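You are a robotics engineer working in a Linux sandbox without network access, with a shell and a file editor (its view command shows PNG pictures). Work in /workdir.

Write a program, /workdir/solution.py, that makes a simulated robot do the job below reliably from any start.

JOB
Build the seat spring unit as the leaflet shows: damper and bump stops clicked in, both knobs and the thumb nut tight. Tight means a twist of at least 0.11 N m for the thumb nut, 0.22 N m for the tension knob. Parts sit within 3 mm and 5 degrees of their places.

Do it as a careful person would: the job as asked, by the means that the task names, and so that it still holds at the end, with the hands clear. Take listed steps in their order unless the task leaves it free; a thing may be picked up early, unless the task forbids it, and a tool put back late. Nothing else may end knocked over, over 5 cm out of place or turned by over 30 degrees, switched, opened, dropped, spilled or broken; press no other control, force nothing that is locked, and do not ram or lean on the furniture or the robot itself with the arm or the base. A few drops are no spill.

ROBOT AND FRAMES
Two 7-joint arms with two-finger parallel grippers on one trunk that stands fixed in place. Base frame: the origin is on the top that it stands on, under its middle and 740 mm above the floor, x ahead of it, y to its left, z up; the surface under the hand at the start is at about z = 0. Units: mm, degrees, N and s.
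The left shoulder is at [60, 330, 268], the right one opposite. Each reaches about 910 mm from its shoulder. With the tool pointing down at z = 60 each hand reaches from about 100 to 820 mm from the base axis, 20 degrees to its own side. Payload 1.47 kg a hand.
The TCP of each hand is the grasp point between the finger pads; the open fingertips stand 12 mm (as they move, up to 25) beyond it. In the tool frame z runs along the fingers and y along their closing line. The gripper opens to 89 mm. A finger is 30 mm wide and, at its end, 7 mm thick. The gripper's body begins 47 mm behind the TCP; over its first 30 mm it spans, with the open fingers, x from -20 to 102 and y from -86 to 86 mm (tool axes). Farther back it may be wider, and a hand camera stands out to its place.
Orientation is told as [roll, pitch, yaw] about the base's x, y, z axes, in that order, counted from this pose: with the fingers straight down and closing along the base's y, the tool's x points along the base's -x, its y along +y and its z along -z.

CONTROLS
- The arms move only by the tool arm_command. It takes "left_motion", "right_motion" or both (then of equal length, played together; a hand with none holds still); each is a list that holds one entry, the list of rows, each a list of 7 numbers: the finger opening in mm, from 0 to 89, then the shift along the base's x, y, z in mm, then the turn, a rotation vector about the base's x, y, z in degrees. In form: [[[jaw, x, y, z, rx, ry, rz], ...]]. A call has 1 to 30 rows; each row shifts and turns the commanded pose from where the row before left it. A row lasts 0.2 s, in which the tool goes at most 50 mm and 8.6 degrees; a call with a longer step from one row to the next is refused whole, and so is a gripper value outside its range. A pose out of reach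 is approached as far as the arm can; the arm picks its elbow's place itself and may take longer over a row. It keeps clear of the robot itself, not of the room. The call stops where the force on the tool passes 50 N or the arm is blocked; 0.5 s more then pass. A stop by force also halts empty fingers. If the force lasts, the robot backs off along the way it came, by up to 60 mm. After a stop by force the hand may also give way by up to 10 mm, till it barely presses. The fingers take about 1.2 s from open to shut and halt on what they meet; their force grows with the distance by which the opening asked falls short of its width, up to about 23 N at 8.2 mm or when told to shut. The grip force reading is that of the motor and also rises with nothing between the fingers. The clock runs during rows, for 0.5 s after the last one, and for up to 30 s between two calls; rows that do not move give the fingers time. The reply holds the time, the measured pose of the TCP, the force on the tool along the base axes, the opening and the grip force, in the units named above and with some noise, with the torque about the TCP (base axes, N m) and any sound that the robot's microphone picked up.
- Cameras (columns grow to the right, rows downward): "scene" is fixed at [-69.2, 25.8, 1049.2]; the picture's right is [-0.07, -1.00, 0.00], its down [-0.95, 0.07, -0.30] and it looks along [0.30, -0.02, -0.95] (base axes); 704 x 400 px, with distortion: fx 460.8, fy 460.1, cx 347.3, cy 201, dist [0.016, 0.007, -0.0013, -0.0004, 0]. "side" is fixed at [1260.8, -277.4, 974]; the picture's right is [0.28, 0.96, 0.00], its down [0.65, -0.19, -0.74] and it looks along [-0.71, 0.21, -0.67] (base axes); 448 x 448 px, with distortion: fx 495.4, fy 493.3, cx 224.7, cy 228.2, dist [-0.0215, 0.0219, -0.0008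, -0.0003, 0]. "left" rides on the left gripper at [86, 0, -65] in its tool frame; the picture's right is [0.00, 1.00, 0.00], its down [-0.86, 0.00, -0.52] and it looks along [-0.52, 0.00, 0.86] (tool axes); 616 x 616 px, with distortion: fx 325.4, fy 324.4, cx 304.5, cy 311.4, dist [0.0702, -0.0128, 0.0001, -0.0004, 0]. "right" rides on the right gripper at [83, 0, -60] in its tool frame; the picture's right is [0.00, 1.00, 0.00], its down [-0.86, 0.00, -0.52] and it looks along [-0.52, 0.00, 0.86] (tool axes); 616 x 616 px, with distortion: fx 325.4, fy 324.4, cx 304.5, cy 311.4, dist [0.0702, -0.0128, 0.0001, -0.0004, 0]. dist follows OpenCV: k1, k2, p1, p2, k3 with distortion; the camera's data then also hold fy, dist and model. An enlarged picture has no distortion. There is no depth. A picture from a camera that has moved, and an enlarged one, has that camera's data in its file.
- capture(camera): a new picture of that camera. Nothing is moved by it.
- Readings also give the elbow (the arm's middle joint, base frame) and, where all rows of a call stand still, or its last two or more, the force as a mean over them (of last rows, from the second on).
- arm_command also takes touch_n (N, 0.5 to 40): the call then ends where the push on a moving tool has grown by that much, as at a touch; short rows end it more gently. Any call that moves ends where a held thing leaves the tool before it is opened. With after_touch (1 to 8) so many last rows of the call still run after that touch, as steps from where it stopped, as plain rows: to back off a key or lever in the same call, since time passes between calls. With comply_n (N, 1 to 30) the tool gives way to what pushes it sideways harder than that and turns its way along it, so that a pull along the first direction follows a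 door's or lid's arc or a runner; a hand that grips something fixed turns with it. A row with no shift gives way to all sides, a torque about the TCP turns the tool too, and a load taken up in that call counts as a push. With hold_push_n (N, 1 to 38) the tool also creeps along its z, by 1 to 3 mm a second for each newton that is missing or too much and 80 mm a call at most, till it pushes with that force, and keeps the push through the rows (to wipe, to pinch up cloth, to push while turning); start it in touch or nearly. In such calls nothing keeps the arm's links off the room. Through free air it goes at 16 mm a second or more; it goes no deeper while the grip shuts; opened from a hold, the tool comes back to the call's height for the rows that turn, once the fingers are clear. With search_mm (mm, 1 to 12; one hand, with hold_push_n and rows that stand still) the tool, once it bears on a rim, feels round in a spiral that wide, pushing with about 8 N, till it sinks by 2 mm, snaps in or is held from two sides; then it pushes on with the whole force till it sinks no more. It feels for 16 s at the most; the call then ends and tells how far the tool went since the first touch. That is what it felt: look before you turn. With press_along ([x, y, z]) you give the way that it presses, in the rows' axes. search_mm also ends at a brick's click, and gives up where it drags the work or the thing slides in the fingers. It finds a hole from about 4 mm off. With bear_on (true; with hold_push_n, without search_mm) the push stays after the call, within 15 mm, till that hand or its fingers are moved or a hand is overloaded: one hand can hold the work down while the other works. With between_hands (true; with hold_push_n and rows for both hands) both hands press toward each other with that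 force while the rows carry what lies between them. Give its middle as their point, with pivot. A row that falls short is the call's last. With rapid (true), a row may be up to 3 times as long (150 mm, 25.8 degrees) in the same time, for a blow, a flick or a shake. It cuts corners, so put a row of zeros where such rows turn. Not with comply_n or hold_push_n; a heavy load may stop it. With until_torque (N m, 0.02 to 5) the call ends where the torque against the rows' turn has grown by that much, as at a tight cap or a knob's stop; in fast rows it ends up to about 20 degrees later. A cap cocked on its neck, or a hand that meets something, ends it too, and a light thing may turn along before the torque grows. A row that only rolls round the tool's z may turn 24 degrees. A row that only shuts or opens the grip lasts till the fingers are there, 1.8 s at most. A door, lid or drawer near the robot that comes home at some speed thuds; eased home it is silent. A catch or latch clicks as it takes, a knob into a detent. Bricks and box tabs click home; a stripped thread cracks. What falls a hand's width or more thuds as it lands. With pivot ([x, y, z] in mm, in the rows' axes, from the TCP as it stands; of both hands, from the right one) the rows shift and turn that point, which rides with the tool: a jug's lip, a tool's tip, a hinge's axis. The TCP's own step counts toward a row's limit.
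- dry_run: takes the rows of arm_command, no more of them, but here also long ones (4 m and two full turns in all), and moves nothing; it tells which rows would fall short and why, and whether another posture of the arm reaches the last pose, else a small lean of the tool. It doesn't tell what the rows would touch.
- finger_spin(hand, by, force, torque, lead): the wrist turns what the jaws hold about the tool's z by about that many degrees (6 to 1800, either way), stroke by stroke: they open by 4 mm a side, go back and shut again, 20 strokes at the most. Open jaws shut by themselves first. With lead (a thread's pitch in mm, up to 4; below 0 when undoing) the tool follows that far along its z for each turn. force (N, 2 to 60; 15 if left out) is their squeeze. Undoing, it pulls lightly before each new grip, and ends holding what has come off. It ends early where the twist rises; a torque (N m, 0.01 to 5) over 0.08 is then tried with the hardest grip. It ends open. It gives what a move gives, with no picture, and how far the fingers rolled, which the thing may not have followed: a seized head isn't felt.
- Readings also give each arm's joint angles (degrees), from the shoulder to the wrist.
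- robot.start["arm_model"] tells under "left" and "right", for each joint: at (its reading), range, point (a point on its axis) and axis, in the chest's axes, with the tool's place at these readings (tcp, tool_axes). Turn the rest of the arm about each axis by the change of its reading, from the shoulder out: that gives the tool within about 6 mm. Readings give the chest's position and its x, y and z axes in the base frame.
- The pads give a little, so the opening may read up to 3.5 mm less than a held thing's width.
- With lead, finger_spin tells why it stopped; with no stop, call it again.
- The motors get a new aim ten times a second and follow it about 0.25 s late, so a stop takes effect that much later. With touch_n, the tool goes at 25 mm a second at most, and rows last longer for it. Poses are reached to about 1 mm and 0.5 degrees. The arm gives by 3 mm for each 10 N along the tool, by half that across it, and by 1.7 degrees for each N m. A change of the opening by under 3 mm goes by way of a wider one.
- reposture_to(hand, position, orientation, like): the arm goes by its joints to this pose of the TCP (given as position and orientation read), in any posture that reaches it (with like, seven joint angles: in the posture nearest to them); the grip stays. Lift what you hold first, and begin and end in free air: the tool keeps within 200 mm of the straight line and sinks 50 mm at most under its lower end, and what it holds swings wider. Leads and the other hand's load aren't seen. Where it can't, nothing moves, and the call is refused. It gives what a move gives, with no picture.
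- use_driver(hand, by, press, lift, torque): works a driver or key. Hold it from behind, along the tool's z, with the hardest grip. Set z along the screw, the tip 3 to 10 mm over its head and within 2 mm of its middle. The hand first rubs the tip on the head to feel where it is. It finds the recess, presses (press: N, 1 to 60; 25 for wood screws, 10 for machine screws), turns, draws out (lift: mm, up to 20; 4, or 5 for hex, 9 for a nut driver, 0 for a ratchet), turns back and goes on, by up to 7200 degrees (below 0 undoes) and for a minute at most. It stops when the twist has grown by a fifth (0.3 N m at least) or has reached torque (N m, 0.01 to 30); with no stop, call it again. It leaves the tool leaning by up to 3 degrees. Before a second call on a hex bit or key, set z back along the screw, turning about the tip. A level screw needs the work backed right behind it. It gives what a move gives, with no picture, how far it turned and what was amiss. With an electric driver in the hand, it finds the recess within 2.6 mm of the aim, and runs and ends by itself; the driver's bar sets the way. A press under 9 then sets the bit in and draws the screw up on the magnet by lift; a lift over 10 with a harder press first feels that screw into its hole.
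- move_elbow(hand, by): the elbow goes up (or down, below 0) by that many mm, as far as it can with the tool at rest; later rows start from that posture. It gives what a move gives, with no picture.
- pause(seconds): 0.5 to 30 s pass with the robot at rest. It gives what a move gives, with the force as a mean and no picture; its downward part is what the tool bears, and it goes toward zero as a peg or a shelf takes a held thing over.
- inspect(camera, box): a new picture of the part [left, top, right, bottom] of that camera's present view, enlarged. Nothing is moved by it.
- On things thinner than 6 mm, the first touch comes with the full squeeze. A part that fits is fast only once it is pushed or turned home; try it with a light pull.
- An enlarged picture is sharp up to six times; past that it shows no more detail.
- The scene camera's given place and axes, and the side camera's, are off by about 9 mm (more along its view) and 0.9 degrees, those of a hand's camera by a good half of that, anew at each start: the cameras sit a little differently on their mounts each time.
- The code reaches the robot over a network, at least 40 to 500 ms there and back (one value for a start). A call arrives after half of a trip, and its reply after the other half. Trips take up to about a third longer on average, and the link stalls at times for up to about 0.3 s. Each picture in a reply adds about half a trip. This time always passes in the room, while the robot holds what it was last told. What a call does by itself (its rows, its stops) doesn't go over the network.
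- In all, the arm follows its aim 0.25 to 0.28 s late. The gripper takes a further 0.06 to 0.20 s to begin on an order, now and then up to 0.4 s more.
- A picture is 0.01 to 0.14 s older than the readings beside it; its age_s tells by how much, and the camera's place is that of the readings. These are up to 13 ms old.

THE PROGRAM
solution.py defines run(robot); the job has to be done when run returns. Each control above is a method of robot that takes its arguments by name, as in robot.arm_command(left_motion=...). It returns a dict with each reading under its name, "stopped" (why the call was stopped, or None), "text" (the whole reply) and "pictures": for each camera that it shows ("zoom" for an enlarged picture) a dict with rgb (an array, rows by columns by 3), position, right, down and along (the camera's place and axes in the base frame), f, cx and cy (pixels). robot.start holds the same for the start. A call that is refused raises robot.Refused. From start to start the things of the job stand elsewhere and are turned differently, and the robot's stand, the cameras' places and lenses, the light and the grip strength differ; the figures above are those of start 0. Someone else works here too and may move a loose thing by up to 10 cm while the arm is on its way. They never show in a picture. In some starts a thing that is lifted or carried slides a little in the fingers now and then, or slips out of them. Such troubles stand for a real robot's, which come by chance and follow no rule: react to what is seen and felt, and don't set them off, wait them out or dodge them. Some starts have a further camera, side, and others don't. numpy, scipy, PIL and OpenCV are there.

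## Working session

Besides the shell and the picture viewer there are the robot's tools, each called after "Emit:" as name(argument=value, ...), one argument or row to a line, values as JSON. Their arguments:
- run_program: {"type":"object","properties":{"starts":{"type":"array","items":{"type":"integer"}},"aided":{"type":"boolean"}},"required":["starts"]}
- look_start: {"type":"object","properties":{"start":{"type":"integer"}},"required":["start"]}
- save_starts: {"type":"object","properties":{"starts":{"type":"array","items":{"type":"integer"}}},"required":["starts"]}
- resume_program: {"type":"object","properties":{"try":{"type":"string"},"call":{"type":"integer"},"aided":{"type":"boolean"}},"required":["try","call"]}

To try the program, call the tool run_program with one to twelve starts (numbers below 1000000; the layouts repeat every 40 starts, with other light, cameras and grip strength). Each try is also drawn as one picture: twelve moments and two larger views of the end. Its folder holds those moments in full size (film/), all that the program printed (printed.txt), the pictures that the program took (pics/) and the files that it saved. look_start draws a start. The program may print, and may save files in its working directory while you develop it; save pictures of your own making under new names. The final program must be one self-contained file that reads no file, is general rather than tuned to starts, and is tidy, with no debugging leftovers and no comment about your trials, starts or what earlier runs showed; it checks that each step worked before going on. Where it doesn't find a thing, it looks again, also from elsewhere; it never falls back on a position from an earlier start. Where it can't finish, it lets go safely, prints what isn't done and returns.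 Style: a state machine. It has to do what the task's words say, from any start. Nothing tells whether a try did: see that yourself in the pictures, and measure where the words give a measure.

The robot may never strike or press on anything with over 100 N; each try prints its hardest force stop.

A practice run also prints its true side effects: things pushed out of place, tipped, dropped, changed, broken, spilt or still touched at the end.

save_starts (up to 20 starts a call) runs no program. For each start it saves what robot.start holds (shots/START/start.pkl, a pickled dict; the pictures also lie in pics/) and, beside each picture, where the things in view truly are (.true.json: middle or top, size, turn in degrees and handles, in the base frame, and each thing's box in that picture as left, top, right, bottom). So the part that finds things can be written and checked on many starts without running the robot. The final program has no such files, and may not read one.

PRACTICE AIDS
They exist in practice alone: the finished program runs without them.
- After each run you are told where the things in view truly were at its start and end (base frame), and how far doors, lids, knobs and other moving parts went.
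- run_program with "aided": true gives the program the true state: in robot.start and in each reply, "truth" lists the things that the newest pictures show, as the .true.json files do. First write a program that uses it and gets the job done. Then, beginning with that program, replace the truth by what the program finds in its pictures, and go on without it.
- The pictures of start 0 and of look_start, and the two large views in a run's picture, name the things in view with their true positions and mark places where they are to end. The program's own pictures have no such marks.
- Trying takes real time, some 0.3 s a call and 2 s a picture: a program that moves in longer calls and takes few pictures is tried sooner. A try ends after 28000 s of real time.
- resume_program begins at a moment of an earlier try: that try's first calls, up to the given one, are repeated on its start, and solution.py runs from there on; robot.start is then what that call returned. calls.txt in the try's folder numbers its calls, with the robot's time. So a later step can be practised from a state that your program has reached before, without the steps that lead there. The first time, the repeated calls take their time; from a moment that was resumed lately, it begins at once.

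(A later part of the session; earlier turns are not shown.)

```bash
cd /workdir; cat src/f_find.py
```

```text
# ---------------------------------------------------------------- finding things

CELL = 3
GRID = np.stack(np.meshgrid(np.arange(-120, 1100, CELL), np.arange(-950, 950, CELL)), -1).astype(float)


def level(x):
    """The pose of a thing that stands at x[0], x[1] on the table and is turned by x[2]."""
    return pose([x[0], x[1], 0], x[2] * Z)


def from_above(view, layer, free, height):
    """A layer of the picture as it lies on the grid at this height, and where the view shows the grid."""
    pixels = view.project(np.dstack([GRID, np.full(GRID.shape[:2], height)])).astype(np.float32)
    return [cv2.remap(image.astype(np.float32), pixels, None, cv2.INTER_LINEAR) for image in (layer, free)]


def stencil(weigh, reach, yaw):
    """Weights on the grid's cells round a thing with this yaw; weigh(points) tells them in its own frame."""
    steps = np.arange(-(reach // CELL), reach // CELL + 1) * CELL
    points = np.stack(np.meshgrid(steps, steps, [0.0]), -1).reshape(-1, 3)
    return weigh(apply(pose(turn=-yaw * Z), points)).reshape(len(steps), -1).astype(np.float32)


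def peaks(scores, yaws, count, apart):
    """The best few (score, x, y, yaw) from one score map for each yaw."""
    best, found = np.max(scores, 0), []
    for _ in range(count):
        cell = np.unravel_index(best.argmax(), best.shape)
        found.append((best[cell], *GRID[cell], yaws[np.argmax([score[cell] for score in scores])]))
        best[np.linalg.norm(GRID - GRID[cell], axis=2) < apart] = -np.inf
    return found


def base_pattern(points):
    """How bright the base looks from above: a dark plate with a bright ring between two labels."""
    x, y = abs(points[:, :2].T)
    bright = ((x < 35) & (abs(y - 38) < 6.5)) | (abs(np.hypot(x, y) - 16) < 3)
    pattern = np.where(bright, 2.0, np.where((x < 140) & (y < 50), -1, 1)) * ((x < 158) & (y < 68))
    return (pattern - pattern.sum() / (pattern != 0).sum() * (pattern != 0)) / abs(pattern).sum()


def fit_base(view, guess, reach):
    """The base's pose in one view, with its height left free to take up the camera's error, and its support."""
    middle = apply(guess, PLATE_TOP * Z)
    outline = Outline(view, BASE, guess)
    if outline.share_seen < 0.5:
        return guess, 0.0
    guess = shifted(guess, view.on_level([view.project(middle) + outline.best_shift(reach)], PLATE_TOP)[0] - middle)
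    x, support = align([view], BASE, lambda x, _: shifted(guess, x[:3]) @ pose(turn=x[3:]), [15, 15, 15, 0.6, 0.6, 3],
                       [10, 8, 6, 4, 3, 2, 1.5])
    return shifted(guess, x[:3]) @ pose(turn=x[3:]), support


def find_base(views):
    """The base's likeliest pose, or None."""
    yaws, found = np.arange(0, 180, 6), []
    stencils = [stencil(base_pattern, 172, yaw) for yaw in yaws]
    for view in views:
        brightness = np.log(view.rgb.mean(2) + 20)
        plan, seen = from_above(view, np.clip(brightness - np.median(brightness[view.free()]), -0.6, 0.4), view.free(), 12)
        for _, *x in peaks([cv2.filter2D(plan * seen, -1, weights) for weights in stencils], yaws, 2, 60):
            found.append((fit_base(view, level(x), 6)[1], level(x)))
    support, place = max(found, key=lambda pair: pair[0])
    return place if support > 0.5 else None


def calibrate(arm, views, base):
    """Corrects the arm's camera mount and colour from views of the base; gives the base's pose and the support."""
    seen = [(view, *fit_base(view, base, 25)) for view in views]
    seen = [(view, place) for view, place, support in seen if support > 0.45]
    if not seen:
        return base, 0.0
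    slopes = np.vstack([np.c_[np.eye(3, 2), -view.pose[:3, :3]] for view, _ in seen] + [np.c_[np.zeros((3, 2)), 0.15 * np.eye(3)]])
    misses = np.concatenate([place[:3, 3] - base[:3, 3] for _, place in seen] + [np.zeros(3)])
    coarse = np.linalg.lstsq(slopes, misses, rcond=None)[0]
    turn = np.median([wrap(bearing(place[:, 0]) - bearing(base[:, 0])) for _, place in seen])
    mount = arm.mount @ pose(coarse[2:])
    arm.mount = mount

    def model(x, view):
        return view.pose @ inverse(view.tool @ mount @ pose(x[3:6], x[6:9])) @ base @ level(x)

    x, support = align([view for view, _ in seen], BASE, model, [5, 5, 1, 5, 5, 5, 0.6, 0.6, 0.6], [5, 4, 3, 2, 1.5, 1, 0.7],
                       start=np.r_[coarse[:2] @ base[:2, :2], turn, np.zeros(6)])
    arm.mount, base = mount @ pose(x[3:6], x[6:9]), base @ level(x)
    around = apply(base, np.c_[plate(330, 150, 50), np.zeros(8)])
    around = np.vstack([np.linspace(a, b, 15) for a, b in zip(around, np.roll(around, 1, 0))])
    colours = np.vstack([np.exp(view.sample(view.project(around)[view.shows(view.project(around)) & ~view.behind_hand(around)], 2)) - 40
                         for view, _ in seen])
    arm.white = np.median(colours / colours[:, 1:2], 0)
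    return base, support


def refit_base(view, base, unit_parts, things):
    """The base's pose in this view: near where it was or, if it does not fit there, wherever it has been pushed."""
    fixed = [thing for thing in things if thing not in unit_parts]

    def fit(guess, spread, reaches):
        riders = [Thing(t.name, t.shape, guess @ inverse(base) @ t.pose) for t in unit_parts if t.shape is not BASE]
        return refine([view], BASE, guess, fixed + riders, spread, reaches)

    place, support = fit(base, [2, 2, 0, 0, 0, 0.3], [3, 2, 1.2, 0.8])
    if support < 0.8:
        farther = fit(base, [5, 5, 0, 0, 0, 2], [9, 7, 5, 3, 2, 1.2, 0.8])
        place, support = farther if farther[1] > support + 0.1 else (place, support)
    note("base support", support)
    if support > 0.5:
        return place
    guesses = [slid(view, BASE, base @ pose(turn=yaw * Z), fixed, reach) for yaw in range(-30, 31, 3) for reach in (25, 110)]
    guesses = sorted(guesses, key=lambda pair: -pair[1])[:5]
    place, support = max((fit(guess, [6, 6, 0, 0, 0, 3], [8, 5, 3, 2, 1.2, 0.8]) for guess, _ in guesses), key=lambda pair: pair[1])
    return place if support > 0.6 else base


def leaflet_pose(base, x):
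    """The leaflet's pose, told from the base: on which side, how far off, how far along and how much turned."""
    return base @ pose(turn=x[0] * Z) @ level(x[1:]) @ pose(turn=90 * X)


def find_leaflet(views, base):
    """The pose of the leaflet, which stands beside the base and faces it, or None."""
    rim = np.vstack([np.c_[line_points(a, b, 20)[:, :2], np.tile(unit(b - a)[::-1] * [1, -1], (len(line_points(a, b, 20)), 1))]
                     for a, b in zip(BOARD.solids[0].outline, np.roll(BOARD.solids[0].outline, -1, 0))])
    bands = [apply(BOARD_IN_LEAFLET, np.c_[rim[:, :2] + out * rim[:, 2:], np.zeros(len(rim))]) for out in (-7, 12, -50)]
    tries = np.array(list(itertools.product((90, -90), range(60, 260, 8), range(-200, 201, 12), range(-28, 29, 4))))
    places = np.array([leaflet_pose(base, x) for x in tries])
    total, count = np.zeros(len(tries)), np.zeros(len(tries))
    for view in views:
        grey = np.log(view.rgb.mean(2).astype(np.float32) + 20)
        paper = cv2.blur(cv2.dilate(grey, np.ones((3, 3))), (3, 3))
        printed = cv2.blur(np.minimum(cv2.dilate(grey, np.ones((7, 7))) - grey, 0.4), (21, 21))
        inner, outer, deep = (view.project(placed(places, band)).astype(np.float32) for band in bands)
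        pick = functools.partial(cv2.remap, map2=None, interpolation=cv2.INTER_NEAREST)
        seen = pick(np.float32(view.free()), inner) * pick(np.float32(view.free()), outer)
        total += (seen * (np.clip(pick(paper, inner) - pick(paper, outer), -0.25, 0.25) + pick(printed, deep))).sum(1)
        count += seen.sum(1)
    best = tries[(total / (count + 40)).argmax()]
    x, support = align(views, BOARD, lambda x, _: leaflet_pose(base, [best[0], *x]) @ BOARD_IN_LEAFLET, [10, 10, 4],
                       [14, 10, 7, 5, 3], start=best[1:])
    return leaflet_pose(base, [best[0], *x]) if support > 0.3 else None


def colour_map(views, colour, height, things):
    """For each cell of the grid, how much the views show this colour there; steep, close views count most."""
    total = count = np.zeros(GRID.shape[:2])
    for view in views:
        free, weight = view.free(things), view.worth(np.dstack([GRID, 0 * GRID[..., 0]])) ** 5
        layer, seen = from_above(view, view.coloured(colour) & free, free, height)
        total, count = total + weight * layer, count + weight * seen
    return total / np.maximum(count, 0.3 ** 5)


def spots(views, shape, colour, things, yaws=(0,), count=6):
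    """Where patches of this colour lie that are about as large as the shape, as (score, x, y, yaw)."""
    height = shape.high[2] if colour == "white" else min(0.6 * shape.high[2], 40)

    def weigh(points):
        gap = np.min([shape.distance(points + z * Z, 15) for z in np.linspace(1, shape.high[2] - 1, 5)], 0)
        inside, ring = gap < 0.5, (gap > 5) & (gap < 14) & (np.linalg.norm(points, axis=1) > shape.high[1])
        return inside / inside.sum() - 0.7 * ring / ring.sum()

    layer = colour_map(views, colour, height, things)
    scores = [cv2.filter2D(layer, -1, stencil(weigh, np.hypot(*shape.high[:2]) + 15, yaw)) for yaw in yaws]
    return [spot for spot in peaks(scores, yaws, count, shape.high[1] + 10) if spot[0] > 0.1]


def overlap(views, shape, place, colour, things):
    """How well the shape covers the patch of this colour that it lies on, from 0 to 1."""
    both = bare = beside = 0.0
    points, middle = apply(place, shape.spheres[::3, :3]), apply(place, shape.middle)
    higher = [Thing(thing.name, piece, thing.pose) for thing in things for piece in thing.shape.pieces
              if apply(thing.pose, piece.corners)[:, 2].max() > middle[2] + 2]
    for view in views:
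        scale = view.scale(middle)
        inside, patch = view.silhouette(shape, place), view.coloured(colour)
        around = (cv2.dilate(inside, np.ones((int(20 * scale) + 1,) * 2)) > inside) & view.free(things)
        front = [thing for thing in higher if thing.hides(points, view.eye).any()]
        inside = (inside > 0) & view.free(front)
        both += (inside & patch).sum() / scale ** 2
        bare += (inside & ~patch).sum() / scale ** 2
        beside += (around & patch).sum() / scale ** 2
    share = 0.4 if colour == "white" else 0.6 if shape is DAMPER.shape else 1  # of the thing that shows its colour
    return both / (max(both, share * (both + bare), 200) + beside)


def resting(kind, place, tilt, heading, floor=0.0):
    """The pose of a part that lies on the floor with its core over the place and its top toward the heading."""
    turn = pose(turn=heading * Z) @ pose(turn=tilt * Y) @ pose(turn=30 * (kind is KNOB) * Z)  # a knob lies on two lobes
    lowest = min(apply(turn, hull)[:, 2].min() for hull in kind.shape.hulls)
    return shifted(turn, np.r_[place[:2] - apply(turn, kind.core)[:2], floor - lowest])


def refine(views, shape, place, things, spread, reaches):
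    """Fits the pose: shifts along the base's axes and turns about them, round the shape's middle."""
    middle = apply(place, shape.middle)

    def model(x, _=None):
        return pose(middle + x[:3], x[3:]) @ shifted(place, -middle)

    x, support = align(views, shape, model, np.maximum(spread, 1e-3), reaches, things)
    return model(x), support


def slid(view, shape, place, things, reach):
    """Slides the shape over the table to where its outline fits the view best; gives the pose and the contrast."""
    middle, outline = apply(place, shape.middle), Outline(view, shape, place, things)
    if len(outline.points) < 12:
        return place, 0.0
    shift = outline.best_shift(reach)
    contrast = outline.contrast((outline.pixels + shift)[:, None], 0.6 * outline.scale).mean()
    return shifted(place, view.on_level([view.project(middle) + shift], middle[2])[0] - middle), contrast


def showing(views, point, things, count=3):
    """The best few views that show the point."""
    ranked = sorted(views, key=lambda view: -view.worth(point))
    return list(itertools.islice((view for view in ranked if view.sees(point[None], things)[0]), count))


def judged(views, kind, place, things, spread, reaches=(4, 3, 2, 1.2, 0.8)):
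    """A part's fitted pose, and how well its edges and its colour bear that out, from 0 to 1."""
    place, support = refine(views, kind.shape, place, things, spread, reaches)
    return place, np.sqrt(support * overlap(views, kind.shape, place, kind.colour, things))


def shelves(things):
    """Those of the things on which a part may lie, each with the height of its flat top."""
    return [(thing, apply(thing.pose, thing.shape.solids[0].high[2] * Z)[2]) for thing in things
            if thing.shape in (BASE, RACK, REST, BRACKET.shape)]


def floors_at(place, things):
    """The heights on which a part near this place may lie."""
    under = [top for thing, top in shelves(things)
             if clearance([thing], np.array([[[*place[:2], top - 2]]]), np.zeros(1))[0] < 3.9]
    return [floor for floor in (0, *under) if abs(floor + 10 - place[2]) < 50]


def may_rest(kind, place, things, give):
    """Whether a part at this pose bears on something and is sunk into nothing, to within so much."""
    solid = [thing for thing in things if thing.kind or thing.shape is BASE or thing.shape is RACK and kind is not DAMPER]
    points = placed(place[None], kind.shape.spheres)
    sunk, bearing_gap = (min(clearance(some, points, np.zeros(1), 12)[0], points[..., 2].min()) for some in (solid, things))
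    return sunk > -give and bearing_gap < give + 2


def examine(views, kind, place, things, anyhow):
    """How a round part lies near this place, upright or anyhow: its pose and how well that fits."""
    floors = floors_at(place, things) or [0]
    views = showing(views, np.r_[place[:2], min(0.8 * kind.shape.high[2], 40) + max(floors)], things)
    tries = []
    for floor, tilt in itertools.product(floors if views else (), (0, *kind.tilts) if anyhow else (0,)):
        for heading in range(0, 360, 20) if tilt % 180 else (0, 20, 40) if kind is KNOB else (0,):
            guess, contrast = slid(views[0], kind.shape, resting(kind, place, tilt, heading, floor), things, 14)
            if may_rest(kind, guess, things, 8):
                cover = overlap(views, kind.shape, guess, kind.colour, things)
                tries.append((contrast + cover + (tilt % 180 == 0) / 4, tilt, guess))
    found = []
    for _, tilt, guess in sorted(tries, key=lambda entry: -entry[0])[:10]:
        guess, score = judged(views, kind, guess, things, [4, 4, 0, 0, 0, 10 * (tilt % 180 > 0 or kind is KNOB)])
        found.append((guess, score - 0.03 * (tilt > 0)))
        if anyhow and len(views) > 1:
            guess, score = judged(views, kind, guess, things, [4, 4, 6, 10, 10, 10], (7, 5, 4, 3, 2, 1.2, 0.8))
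            found.append((guess, score - 0.08))
    return max((pair for pair in found if may_rest(kind, pair[0], things, 3)), key=lambda pair: pair[1], default=(None, 0.0))


def examine_seated(views, part, things):
    """How high a part sits on its post or in its hole: its pose and how well that fits."""
    kind, found = part.kind, []
    spread = [0.5, 0.5, 4, 0, 0, 10 if kind is KNOB else 0.5 * (kind is BRACKET)]
    for height in (part.pose[2, 3], *np.arange(kind.height, kind.entry + 1, 7)):
        guess = shifted(part.pose, (height - part.pose[2, 3]) * Z)
        found.append(judged(views, kind, guess, things, spread, (5, 3, 2, 1.2, 0.8)))
        if found[0][1] > 0.75:
            break
    return max(found, key=lambda pair: pair[1] + 0.05 * (pair is found[0]))


def examine_bracket(views, place, things):
    """How the bracket lies near this pose, flat or tilted on its rest: its pose and how well that fits."""
    shape = BRACKET.shape
    views = showing(views, apply(place, shape.middle), things)
    if not views:
        return None, 0.0
    found = []
    for along, roll in itertools.product((0, -12, 12), (0, -20, 20)):
        guess = level([*apply(place, along * X)[:2], bearing(place[:, 0])]) @ pose(turn=roll * X)
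        guess, _ = slid(views[0], shape, shifted(guess, (4 + abs(roll) / 3) * Z), things, 8)
        found.append(judged(views, BRACKET, guess, things, [6, 6, 5, 8, 8, 4], (8, 6, 4, 3, 2, 1.2)))
    place, score = max(found, key=lambda pair: pair[1])
    if apply(place, shape.corners[::2])[:, 2].max() < 4:
        return judged(views, BRACKET, level([*place[:2, 3], bearing(place[:, 0])]), things, [3, 3, 0, 0, 0, 2])
    return place, score


def off_table(views, place, things):
    """Whether the views show the floor round this place rather than the table's grey."""
    ring = np.c_[np.r_[circle(40), circle(55)] + place[:2], np.zeros(64)]
    grey, floor, seen = 0, 0, 0
    for view in showing(views, np.r_[place[:2], 10], things):
        columns, rows = view.project(ring)[view.sees(ring, things)].astype(int).T
        _, saturation, value = (layer[rows, columns] for layer in view.hsv)
        grey += ((saturation < 0.07) & (abs(value - 0.9) < 0.35)).sum()
        floor += ((saturation > 0.08) & (saturation < 0.3) & (value > 0.4)).sum()
        seen += len(rows)
    return grey < 0.4 * seen or floor > 0.3 * seen


def find_furniture(views, name, shape, colour, things):
    """The rack or the bracket's rest as a thing, or None."""
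    found = []
    for _, *x in spots(views, shape, colour, things, np.arange(0, 180, 5), 3):
        near = showing(views, level(x)[:3, 3] + 20 * Z, things)
        place, support = refine(near, shape, level(x), things, [8, 8, 0, 0, 0, 5], [10, 7, 5, 3, 2])
        found.append((np.sqrt(support * overlap(near, shape, place, colour, things)), Thing(name, shape, place)))
    score, thing = max(found, key=lambda pair: pair[0], default=(0, None))
    return thing if score > 0.4 else None


def perches(views, kind, things):
    """Places on top of the things where the views show the colour of this kind of part."""
    found = []
    for thing, top in shelves(things):
        steps = [np.arange(low, high, 6) for low, high in zip(thing.shape.low[:2], thing.shape.high[:2])]
        points = apply(thing.pose, np.stack(np.meshgrid(*steps, [0]), -1).reshape(-1, 3)) * [1, 1, 0] + (top + 10) * Z
        points = points[clearance(things, points[:, None], np.zeros(1)) > 6]
        total = count = np.zeros(len(points))
        for view in views if len(points) else ():
            weight = view.sees(points, things) * view.worth(points) ** 2
            columns, rows = np.clip(view.project(points), 0, view.size - 1).astype(int).T
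            total, count = total + weight * view.coloured(kind.colour)[rows, columns], count + weight
        apart = np.linalg.norm(points - points[:, None], axis=2)
        share = (apart < 13) @ (total / np.maximum(count, 0.1)) / 14
        for _ in range(3):
            if share.max(initial=0) > 0.4:
                found.append(points[share.argmax()])
                share = share * (apart[share.argmax()] > 30)
    return found


def find_parts(views, kind, count, things, blanks, least, fallen):
    """Up to so many loose parts of this kind that score no less than the least, none of them at the blank places.

    Parts that may have fallen are also looked for on top of other things.
    """
    alike = dict(white=(BASE, RACK), yellow=(REST,), orange=(REST,)).get(kind.colour, ())
    screens = [thing for thing in things if thing.shape in alike or thing.shape not in (BASE, RACK, REST)]
    yaws, found = np.arange(0, 180, 5) if kind is BRACKET else (0,), []
    places = [np.array(x) for _, *x in spots(views, kind.shape, kind.colour, screens, yaws, 2 if kind is BRACKET else 7)]
    for x in places + (perches(views, kind, things) if fallen and kind is not BRACKET else []):
        if any(np.linalg.norm(blank[:2] - x[:2]) < 15 for blank in blanks):
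            continue
        if kind is BRACKET:
            place, score = examine_bracket(views, level(x), things)
        elif kind is DAMPER or floors_at(x, things) != [0] or not off_table(views, x, things):
            place, score = examine(views, kind, x, things, False)
            if (score > 0.12 or place is None) and score < 0.7 and sum(known > 0.7 for known, _ in found) < count:
                place, score = examine(views, kind, x, things, True)
        else:
            continue
        if score > least:
            part = Thing(kind.name, kind.shape, place, kind)
            part.sure = score > 0.6 and part.tilt < 3 and abs(place[2, 3]) < 2 and not fallen
            part.score = score
            found.append((score, part))
    parts = []
    for _, part in sorted(found, key=lambda pair: -pair[0]):
        if all(np.linalg.norm(part.middle - other.middle) > 1.5 * kind.shape.high[1] for other in parts):
            parts.append(part)
    return parts[:count]


def find_hold(view, kind, hold, things):
    """How the part really sits in the fingers, given how it was taken; and how well that is borne out."""
    pivot = (finger_tip(view.arm.width) - 6) * Z

    def model(x, _=None):
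        return view.tool @ pose(pivot + x[:3], x[3:]) @ shifted(hold, -pivot)

    spread, down = [2, 0.7, 2, 1, 3, 1], -view.tool[2, :3] * [1, 0, 1]
    x, support = align([view], kind.shape, model, spread, [3, 2, 1.2, 0.8, 0.5], things)
    for slide, turn in itertools.product((0, 5, 11, 18), (0, 12, -12, 25, -25)) if support < 0.6 else ():
        x, support = max((x, support), align([view], kind.shape, model, [4, 0.7, 4, 1, 8, 1], [6, 4, 3, 2, 1.2, 0.8, 0.5],
                                             things, np.r_[slide * down, turn * Y]), key=lambda pair: pair[1])
    sight = unit(pivot - view.arm.mount[:3, 3])  # the picture tells little about the place along this line
    x[:3] -= np.clip(x[0] / sight[0], -1, 1) * sight
    return inverse(view.tool) @ model(x), support
```

```bash
cd /workdir; cat src/g_plan.py
```

```text
# ---------------------------------------------------------------- planning how to hold a part

GAP = 12  # how much wider than a part the fingers stand while they pass it
CUP_RIM, KNOB_LOBES = (0, 5, 50), (12, 22, 43.3)  # further bands, for parts that have fallen over
DROPS = {CUP: (0, 12, 24, 30, 36, 42, 48), SPRING: (0, 10, 20)}  # how far above its place a part may be let slide down its post


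@dataclass
class Pinch:
    """A way to hold a part: the part's pose in the tool's frame, the opening, and how poor a hold it is."""
    hold: np.ndarray
    width: float
    cost: float
    slack: float = 2.0  # how far short of it the fingers may stop and still get a grip
    roll: float = 0.0  # how far the closing fingers tip the part over, for a hand that cannot stand level

    @property
    def before(self):
        """The part's pose in the tool's frame before the fingers close."""
        return pose(turn=self.roll * self.hold[:3, 0]) @ self.hold


@dataclass
class Station:
    """Where the hand takes or leaves a part, how high above that it hovers first, and in which posture."""
    tool: np.ndarray
    rise: float
    joints: np.ndarray
    drop: float
    cost: float


@dataclass
class Plan:
    arm: Arm
    pinch: Pinch
    pick: Station
    place: Station
    seat: float  # None where the part is only set down elsewhere on the table

    @property
    def cost(self):
        return self.pinch.cost + self.pick.cost + self.place.cost + 0.3 * self.arm.parked + self.arm.distrust(self.pinch.hold)


def only_pads_touch(kind, pinch):
    part = [Thing(kind.name, kind.shape, pinch.hold)]
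    return all(clearance(part, spheres[None, :, :3], spheres[:, 3])[0] > least for spheres, least in (
        (finger_spheres(pinch.width + GAP), 0.8), (finger_spheres(pinch.width + 3), 0.8), (hand_spheres(pinch.width), 2.5)))


def round_pinches(band, lean, floor):
    """Holds on a round band with the hand leaning so far about the closing line; the fingers end above the floor."""
    low, high, width = band
    tip, found = finger_tip(width), []
    for depth, aside in itertools.product((2, 4, 6, 8, 10, 13, 16), (0, 6, -6, 11, -11) if lean else (0,)):
        middle = high - 2 if abs(lean) < 40 else low + 2 if abs(lean) > 140 else (low + high) / 2
        tool = pose(middle * Z, (180 + lean) * Y) @ pose([aside, 0, depth - tip])
        line = apply(inverse(tool), np.arange(low + 0.25, high, 0.5)[:, None] * Z)
        line = line[(abs(line[:, 0]) < 14) & (line[:, 2] < tip - 1.5)]
        if len(line) >= 10 and (abs(lean) > 40 or apply(tool, tip * Z)[2] > floor):
            bite = tip - line[:, 2].min()
            cost = min(abs(lean), 60) / 12 + max(14 - len(line) / 2, 0) / 5 + max(8 - bite, 0) / 4 + abs(aside) / 16
            found.append(Pinch(inverse(tool), width, cost))
    return found


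def bracket_pinches():
    """Holds across the bracket with the hand leaning along it, and holds on a boss with the hand leaning across it."""
    found = []
    for along, lean, bite in itertools.product((0, 8, -8, 16, -16, 24, -24), (0, 5, -5, 10, -10), (15, 11, 8, 4.9)):
        depth = bite - 2.5 - 15 * np.sin(np.radians(abs(lean)))
        tool = pose([along, 0, 2.5], (180 + lean) * Y) @ pose((depth - finger_tip(48)) * Z)
        found.append(Pinch(inverse(tool), 48, abs(along) / 8 + abs(lean) / 4 + (15 - bite) / 6, max(bite - 4.5, 2)))
    for lean, turn in itertools.product((0, 8, -8, 16, -16, 24, -24, 30, -30, 38, -38, 45, -45), (90, 65, 115)):
        for pinch in round_pinches((5, 24, 17.6), lean, 5):
            for boss in (STOP_X, -STOP_X):
                hold = pinch.hold @ inverse(pose(boss * X, turn * Z))
                found.append(Pinch(hold, pinch.width, 6 + 2 * pinch.cost + abs(turn - 90) / 15))
    return found


@functools.cache
def families(kind):
    """The holds on this kind of part, best first, in groups that have the hand turned in the same way."""
    leans = [0] + [sense * lean for lean in (4, 8, 16, 24, 30, 38, 45, 52, 60, 70, 90, 120, 135, 150) for sense in (1, -1)]
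    floor = kind.band[0] - 3 * (kind in THREADS)
    found = bracket_pinches() if kind is BRACKET else [p for lean in leans for p in round_pinches(kind.band, lean, floor)]
    if kind is CUP:
        found += [Pinch(pinch.hold, pinch.width, pinch.cost + 3) for lean in leans for pinch in round_pinches(CUP_RIM, lean, -9)]
    if kind is KNOB:
        found += [Pinch(pinch.hold @ pose(turn=30 * Z), pinch.width, pinch.cost + 4)
                  for lean in leans for pinch in round_pinches(KNOB_LOBES, lean, floor)]
    if kind is SPRING:
        found += [Pinch(pinch.hold @ pose(turn=twist * Z), pinch.width, pinch.cost + 12, roll=roll)
                  for pinch in found if pinch.cost < 3.5 for roll in (15, -15) for twist in (0, 5, -5)]
    groups = {}
    for pinch in sorted(found, key=lambda pinch: pinch.cost):
        group = groups.setdefault((pinch.width, pinch.roll, *np.round(pinch.hold[:3, :3], 2).flat), [])
        if all(np.linalg.norm(pinch.hold - other.hold) > 2.9 for other in group) and only_pads_touch(kind, pinch):
            group.append(pinch)
    return [group for group in groups.values() if group]


def promising(arms, kind, *targets):
    """Gives (least cost, hold, arm), cheapest first, for holds with which an arm gets to one pose of each target."""
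    queue = [(group[0].cost, n, group, arm) for n, (group, arm) in enumerate(itertools.product(families(kind), arms))]
    heapq.heapify(queue)
    serial = itertools.count(len(queue))
    while queue:
        cost, _, entry, arm = heapq.heappop(queue)
        if isinstance(entry, Pinch):
            yield cost, entry, arm
            continue
        extra = 0.3 * arm.parked
        for places in targets:
            tools = upright_tools(places, entry[0]) if extra < np.inf else ()
            extra += arm.ease(pose(20 * Z) @ tools) if len(tools) else np.inf
        for pinch in entry if extra < np.inf else ():
            heapq.heappush(queue, (pinch.cost + extra, next(serial), pinch, arm))


def upright_tools(places, pinch):
    """Those tool poses for the part at the places in which the fingers close level and do not point up."""
    tools = places @ inverse(pinch.hold)
    return tools[(abs(tools[:, 2, 1]) < 0.27) & (tools[:, 2, 2] < 0.05)]


def spins(kind, place, free):
    """The part's pose turned about its own axis in all the ways that look the same to the fingers."""
    step = 180 if kind is BRACKET else 60 if kind is KNOB and not free else 15
    if step == 15 and np.linalg.norm(place[2, :2]) > 0.1:
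        place = place @ pose(turn=bearing(place[2]) * Z)
    ends = [place] + [place @ pose(kind.shape.high[2] * Z, 180 * Y)] * (kind in (SPRING, BUFFER) and not free)
    return np.array([end @ pose(turn=angle * Z) for end in ends for angle in range(0, 360, step)])


def station(arm, part, pinch, places, rise, drops=(0,), beside=()):
    """The best tool pose that has the part at one of the places and can be reached from straight above, or None.

    The hand hovers higher by the rise. It may come close to the things beside the place.
    """
    tools, opening, best = upright_tools(places, pinch), pinch.width + GAP, None
    hand, highest = arm.hand(opening), pose(drops[-1] * Z) @ tools
    tools = tools[(np.minimum(arm.lowest(highest, opening), arm.lowest(highest, pinch.width)) > 0)]
    if len(tools):
        things = [thing for thing in arm.things if thing is not part]
        tools = tools[clearance(things, placed(pose(drops[-1] * Z) @ tools, hand), hand[:, 3], 1) > 0.8]
    if not len(tools):
        return None
    joints, fine = arm.chain.solve(pose(rise * Z) @ tools)
    tools, joints = tools[fine], joints[fine]
    if not len(tools):
        return None
    lifts = np.unique(np.r_[drops, rise * np.array([0, 0.1, 0.22, 0.36, 0.55, 0.75, 1])])
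    ladder = np.concatenate([pose(lift * Z) @ tools for lift in lifts])
    postures, fine = arm.chain.solve(ladder, np.tile(joints, (len(lifts), 1)))
    far, near = (np.where(fine, arm.room(postures, opening, skip), -1).reshape(len(lifts), -1)
                 for skip in ((part, *beside), (part,)))
    strain = arm.strain(postures).reshape(len(lifts), -1).max(0)
    for drop in drops:
        free, touching = far[lifts >= drop].min(0), near[lifts >= drop].min(0) < (3 if drop else 0.8)
        cost = np.where(touching | (free < 1.5), np.inf, strain + 12 / np.maximum(free, 1) + drop / 30)
        cost += np.maximum(8 - near[lifts >= drop + 12].min(0, initial=8), 0) / 4
        cost += np.maximum(3 - near[lifts >= drop].min(0), 0) * (2 if part.kind in CLICKING else 0.5)
        k = cost.argmin()
        if cost[k] < (best.cost if best else np.inf):
            best = Station(tools[k], rise, joints[k], drop, cost[k])
    return best


def assembly(things):
    return [thing for thing in things if thing.shape is BASE or thing.seat is not None]


def pick_station(arm, part, pinch, places=None):
    places = (spins(part.kind, part.pose, False) if places is None else places) @ inverse(pinch.before) @ pinch.hold
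    if part.seat is not None:
        rise = 25 if part.kind in THREADS else max(POST_TOP + 12 - part.pose[2, 3], 45)
        return station(arm, part, pinch, places, rise, beside=assembly(arm.things))
    beside = [thing for thing in arm.things if thing.shape is {DAMPER: RACK, BRACKET: REST}.get(part.kind)]
    rise = 35 if pinch.roll else max(100 - part.top, 80)
    return station(arm, part, pinch, places, rise, beside=beside)


def on_seat(kind, base, seat):
    return spins(kind, base.pose @ pose([seat, 0, kind.height]), True)


def seat_station(arm, part, pinch, places):
    kind = part.kind
    return station(arm, part, pinch, places, POST_TOP + 12 - kind.height, DROPS.get(kind, (0,)), assembly(arm.things))


def cheaper(*plans):
    return min((plan for plan in plans if plan), key=lambda plan: plan.cost, default=None)


def plan_mounting(arms, part, base, seats, limit):
    """The best way to take the part straight to one of the seats, if it may cost less than the limit; or None."""
    kind, best = part.kind, None
    targets = spins(kind, part.pose, False), np.concatenate([on_seat(kind, base, seat) for seat in seats])
    for least, pinch, arm in promising(arms, kind, *targets):
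        if least + 1 >= (min(best.cost, limit) if best else limit):
            break
        pick = pick_station(arm, part, pinch)
        for seat in seats if pick else ():
            place = seat_station(arm, part, pinch, on_seat(kind, base, seat))
            best = cheaper(best, place and Plan(arm, pinch, pick, place, seat))
    return best


def plan_regrip(arms, part):
    """The best way to take hold again of a part that is on its post or in its hole, or None."""
    kind, best = part.kind, None
    for least, pinch, arm in promising(arms, kind, spins(kind, part.pose, False)):
        if best and least + 1 >= best.cost:
            break
        slant = angle_between(pinch.hold[:3, 2], -Z) * (kind in THREADS)
        pick = slant < 5 and pick_station(arm, part, pinch)
        if pick and kind in THREADS:
            pick.cost += slant / 2
            best = cheaper(best, Plan(arm, pinch, pick, pick, part.seat))
        elif pick:
            home = shifted(pick.tool @ pinch.hold, (kind.height - part.pose[2, 3]) * Z)
            place = seat_station(arm, part, pinch, home[None])
            best = cheaper(best, place and Plan(arm, pinch, pick, place, part.seat))
    return best


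@functools.lru_cache(1)
def free_spots(layout):
    """Places on the table between the things of the layout, with how far each is from the nearest of them."""
    things = [thing for thing, _ in layout]
    loose = [thing for thing in things if thing.kind or thing.shape in (BASE, RACK, REST)]
    inside = cv2.convexHull(np.float32([thing.middle[:2] for thing in loose]))[:, 0].astype(float)
    points = GRID[::10, ::10].reshape(-1, 2)
    points = np.c_[points, np.full(len(points), 10)][polygon_distance(inside, points) < 0]
    gaps = np.min([clearance(things, points[:, None] + height * Z, np.zeros(1), 90) for height in (0, 80, 160)], 0)
    return points[gaps > 40], gaps[gaps > 40]


def table_station(arm, part, pinch, takers):
    """The best way to set the part down on the table where one of the takers gets at it well, or None."""
    kind, others, best = part.kind, [thing for thing in arm.things if thing is not part], None
    spots, gaps = free_spots(tuple((thing, thing.pose.tobytes()) for thing in others))

    def awkward(arm):
        return np.maximum(abs(np.linalg.norm((spots - arm.chain.shoulder)[:, :2], axis=1) - 450) - 130, 0) / 30

    costs = np.min([awkward(taker) for taker in takers], 0) + awkward(arm) / 3 + (90 - gaps) / 20
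    costs += np.linalg.norm(spots - part.middle, axis=1) / 500
    ways = [(0, 3.0 * (kind is STOP))] + [(tilt, 2.0 + tilt / 15) for tilt in (25, 50) if kind is CUP]
    ways += [(tilt, 4.0 + tilt / 20) for tilt in kind.tilts if tilt < part.tilt + 25]
    for k, (tilt, extra) in itertools.product(np.argsort(costs)[:12 if kind is BRACKET else 3], ways):
        if best and costs[k] + extra + 1 > best.cost:
            continue
        headings = range(0, 360, 30) if tilt % 180 else range(0, 180, 15) if kind is BRACKET else (0,)
        places = np.array([resting(kind, spots[k], tilt, heading) for heading in headings])
        places = places[clearance(others, placed(places, kind.shape.spheres), np.ones(1)) > 15]
        place = len(places) and station(arm, part, pinch, np.concatenate([spins(kind, p, True) for p in places]), 100)
        if place:
            place.cost += costs[k] + extra
            best = cheaper(best, place)
    return best


def plan_relay(arms, part, base, seats):
    """The best way to set the part down where, and how, it can be taken for mounting; or None."""
    plain, best = families(part.kind)[0][0], None
    takers = [arm for arm in arms if any(seat_station(arm, part, plain, on_seat(part.kind, base, seat)) for seat in seats)] or arms
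    for least, pinch, arm in promising(arms, part.kind, spins(part.kind, part.pose, False)):
        if best and least + min(best.place.cost, 5) + 1 > best.cost:
            break
        pick = pick_station(arm, part, pinch)
        place = pick and table_station(arm, part, pinch, takers)
        best = cheaper(best, place and Plan(arm, pinch, pick, place, None))
    return best


def make_plan(arms, part, base, seats):
    """The best way to mount the part or, where that is poor, to get it to a better place first; or None."""
    direct = plan_mounting(arms, part, base, seats, 8)
    if direct and direct.cost < 8:
        return direct
    relay = plan_relay(arms, part, base, seats)
    direct = plan_mounting(arms, part, base, seats, relay.cost + 4 if relay else np.inf)
    return relay if relay and (not direct or relay.cost + 4 < direct.cost) else direct
```

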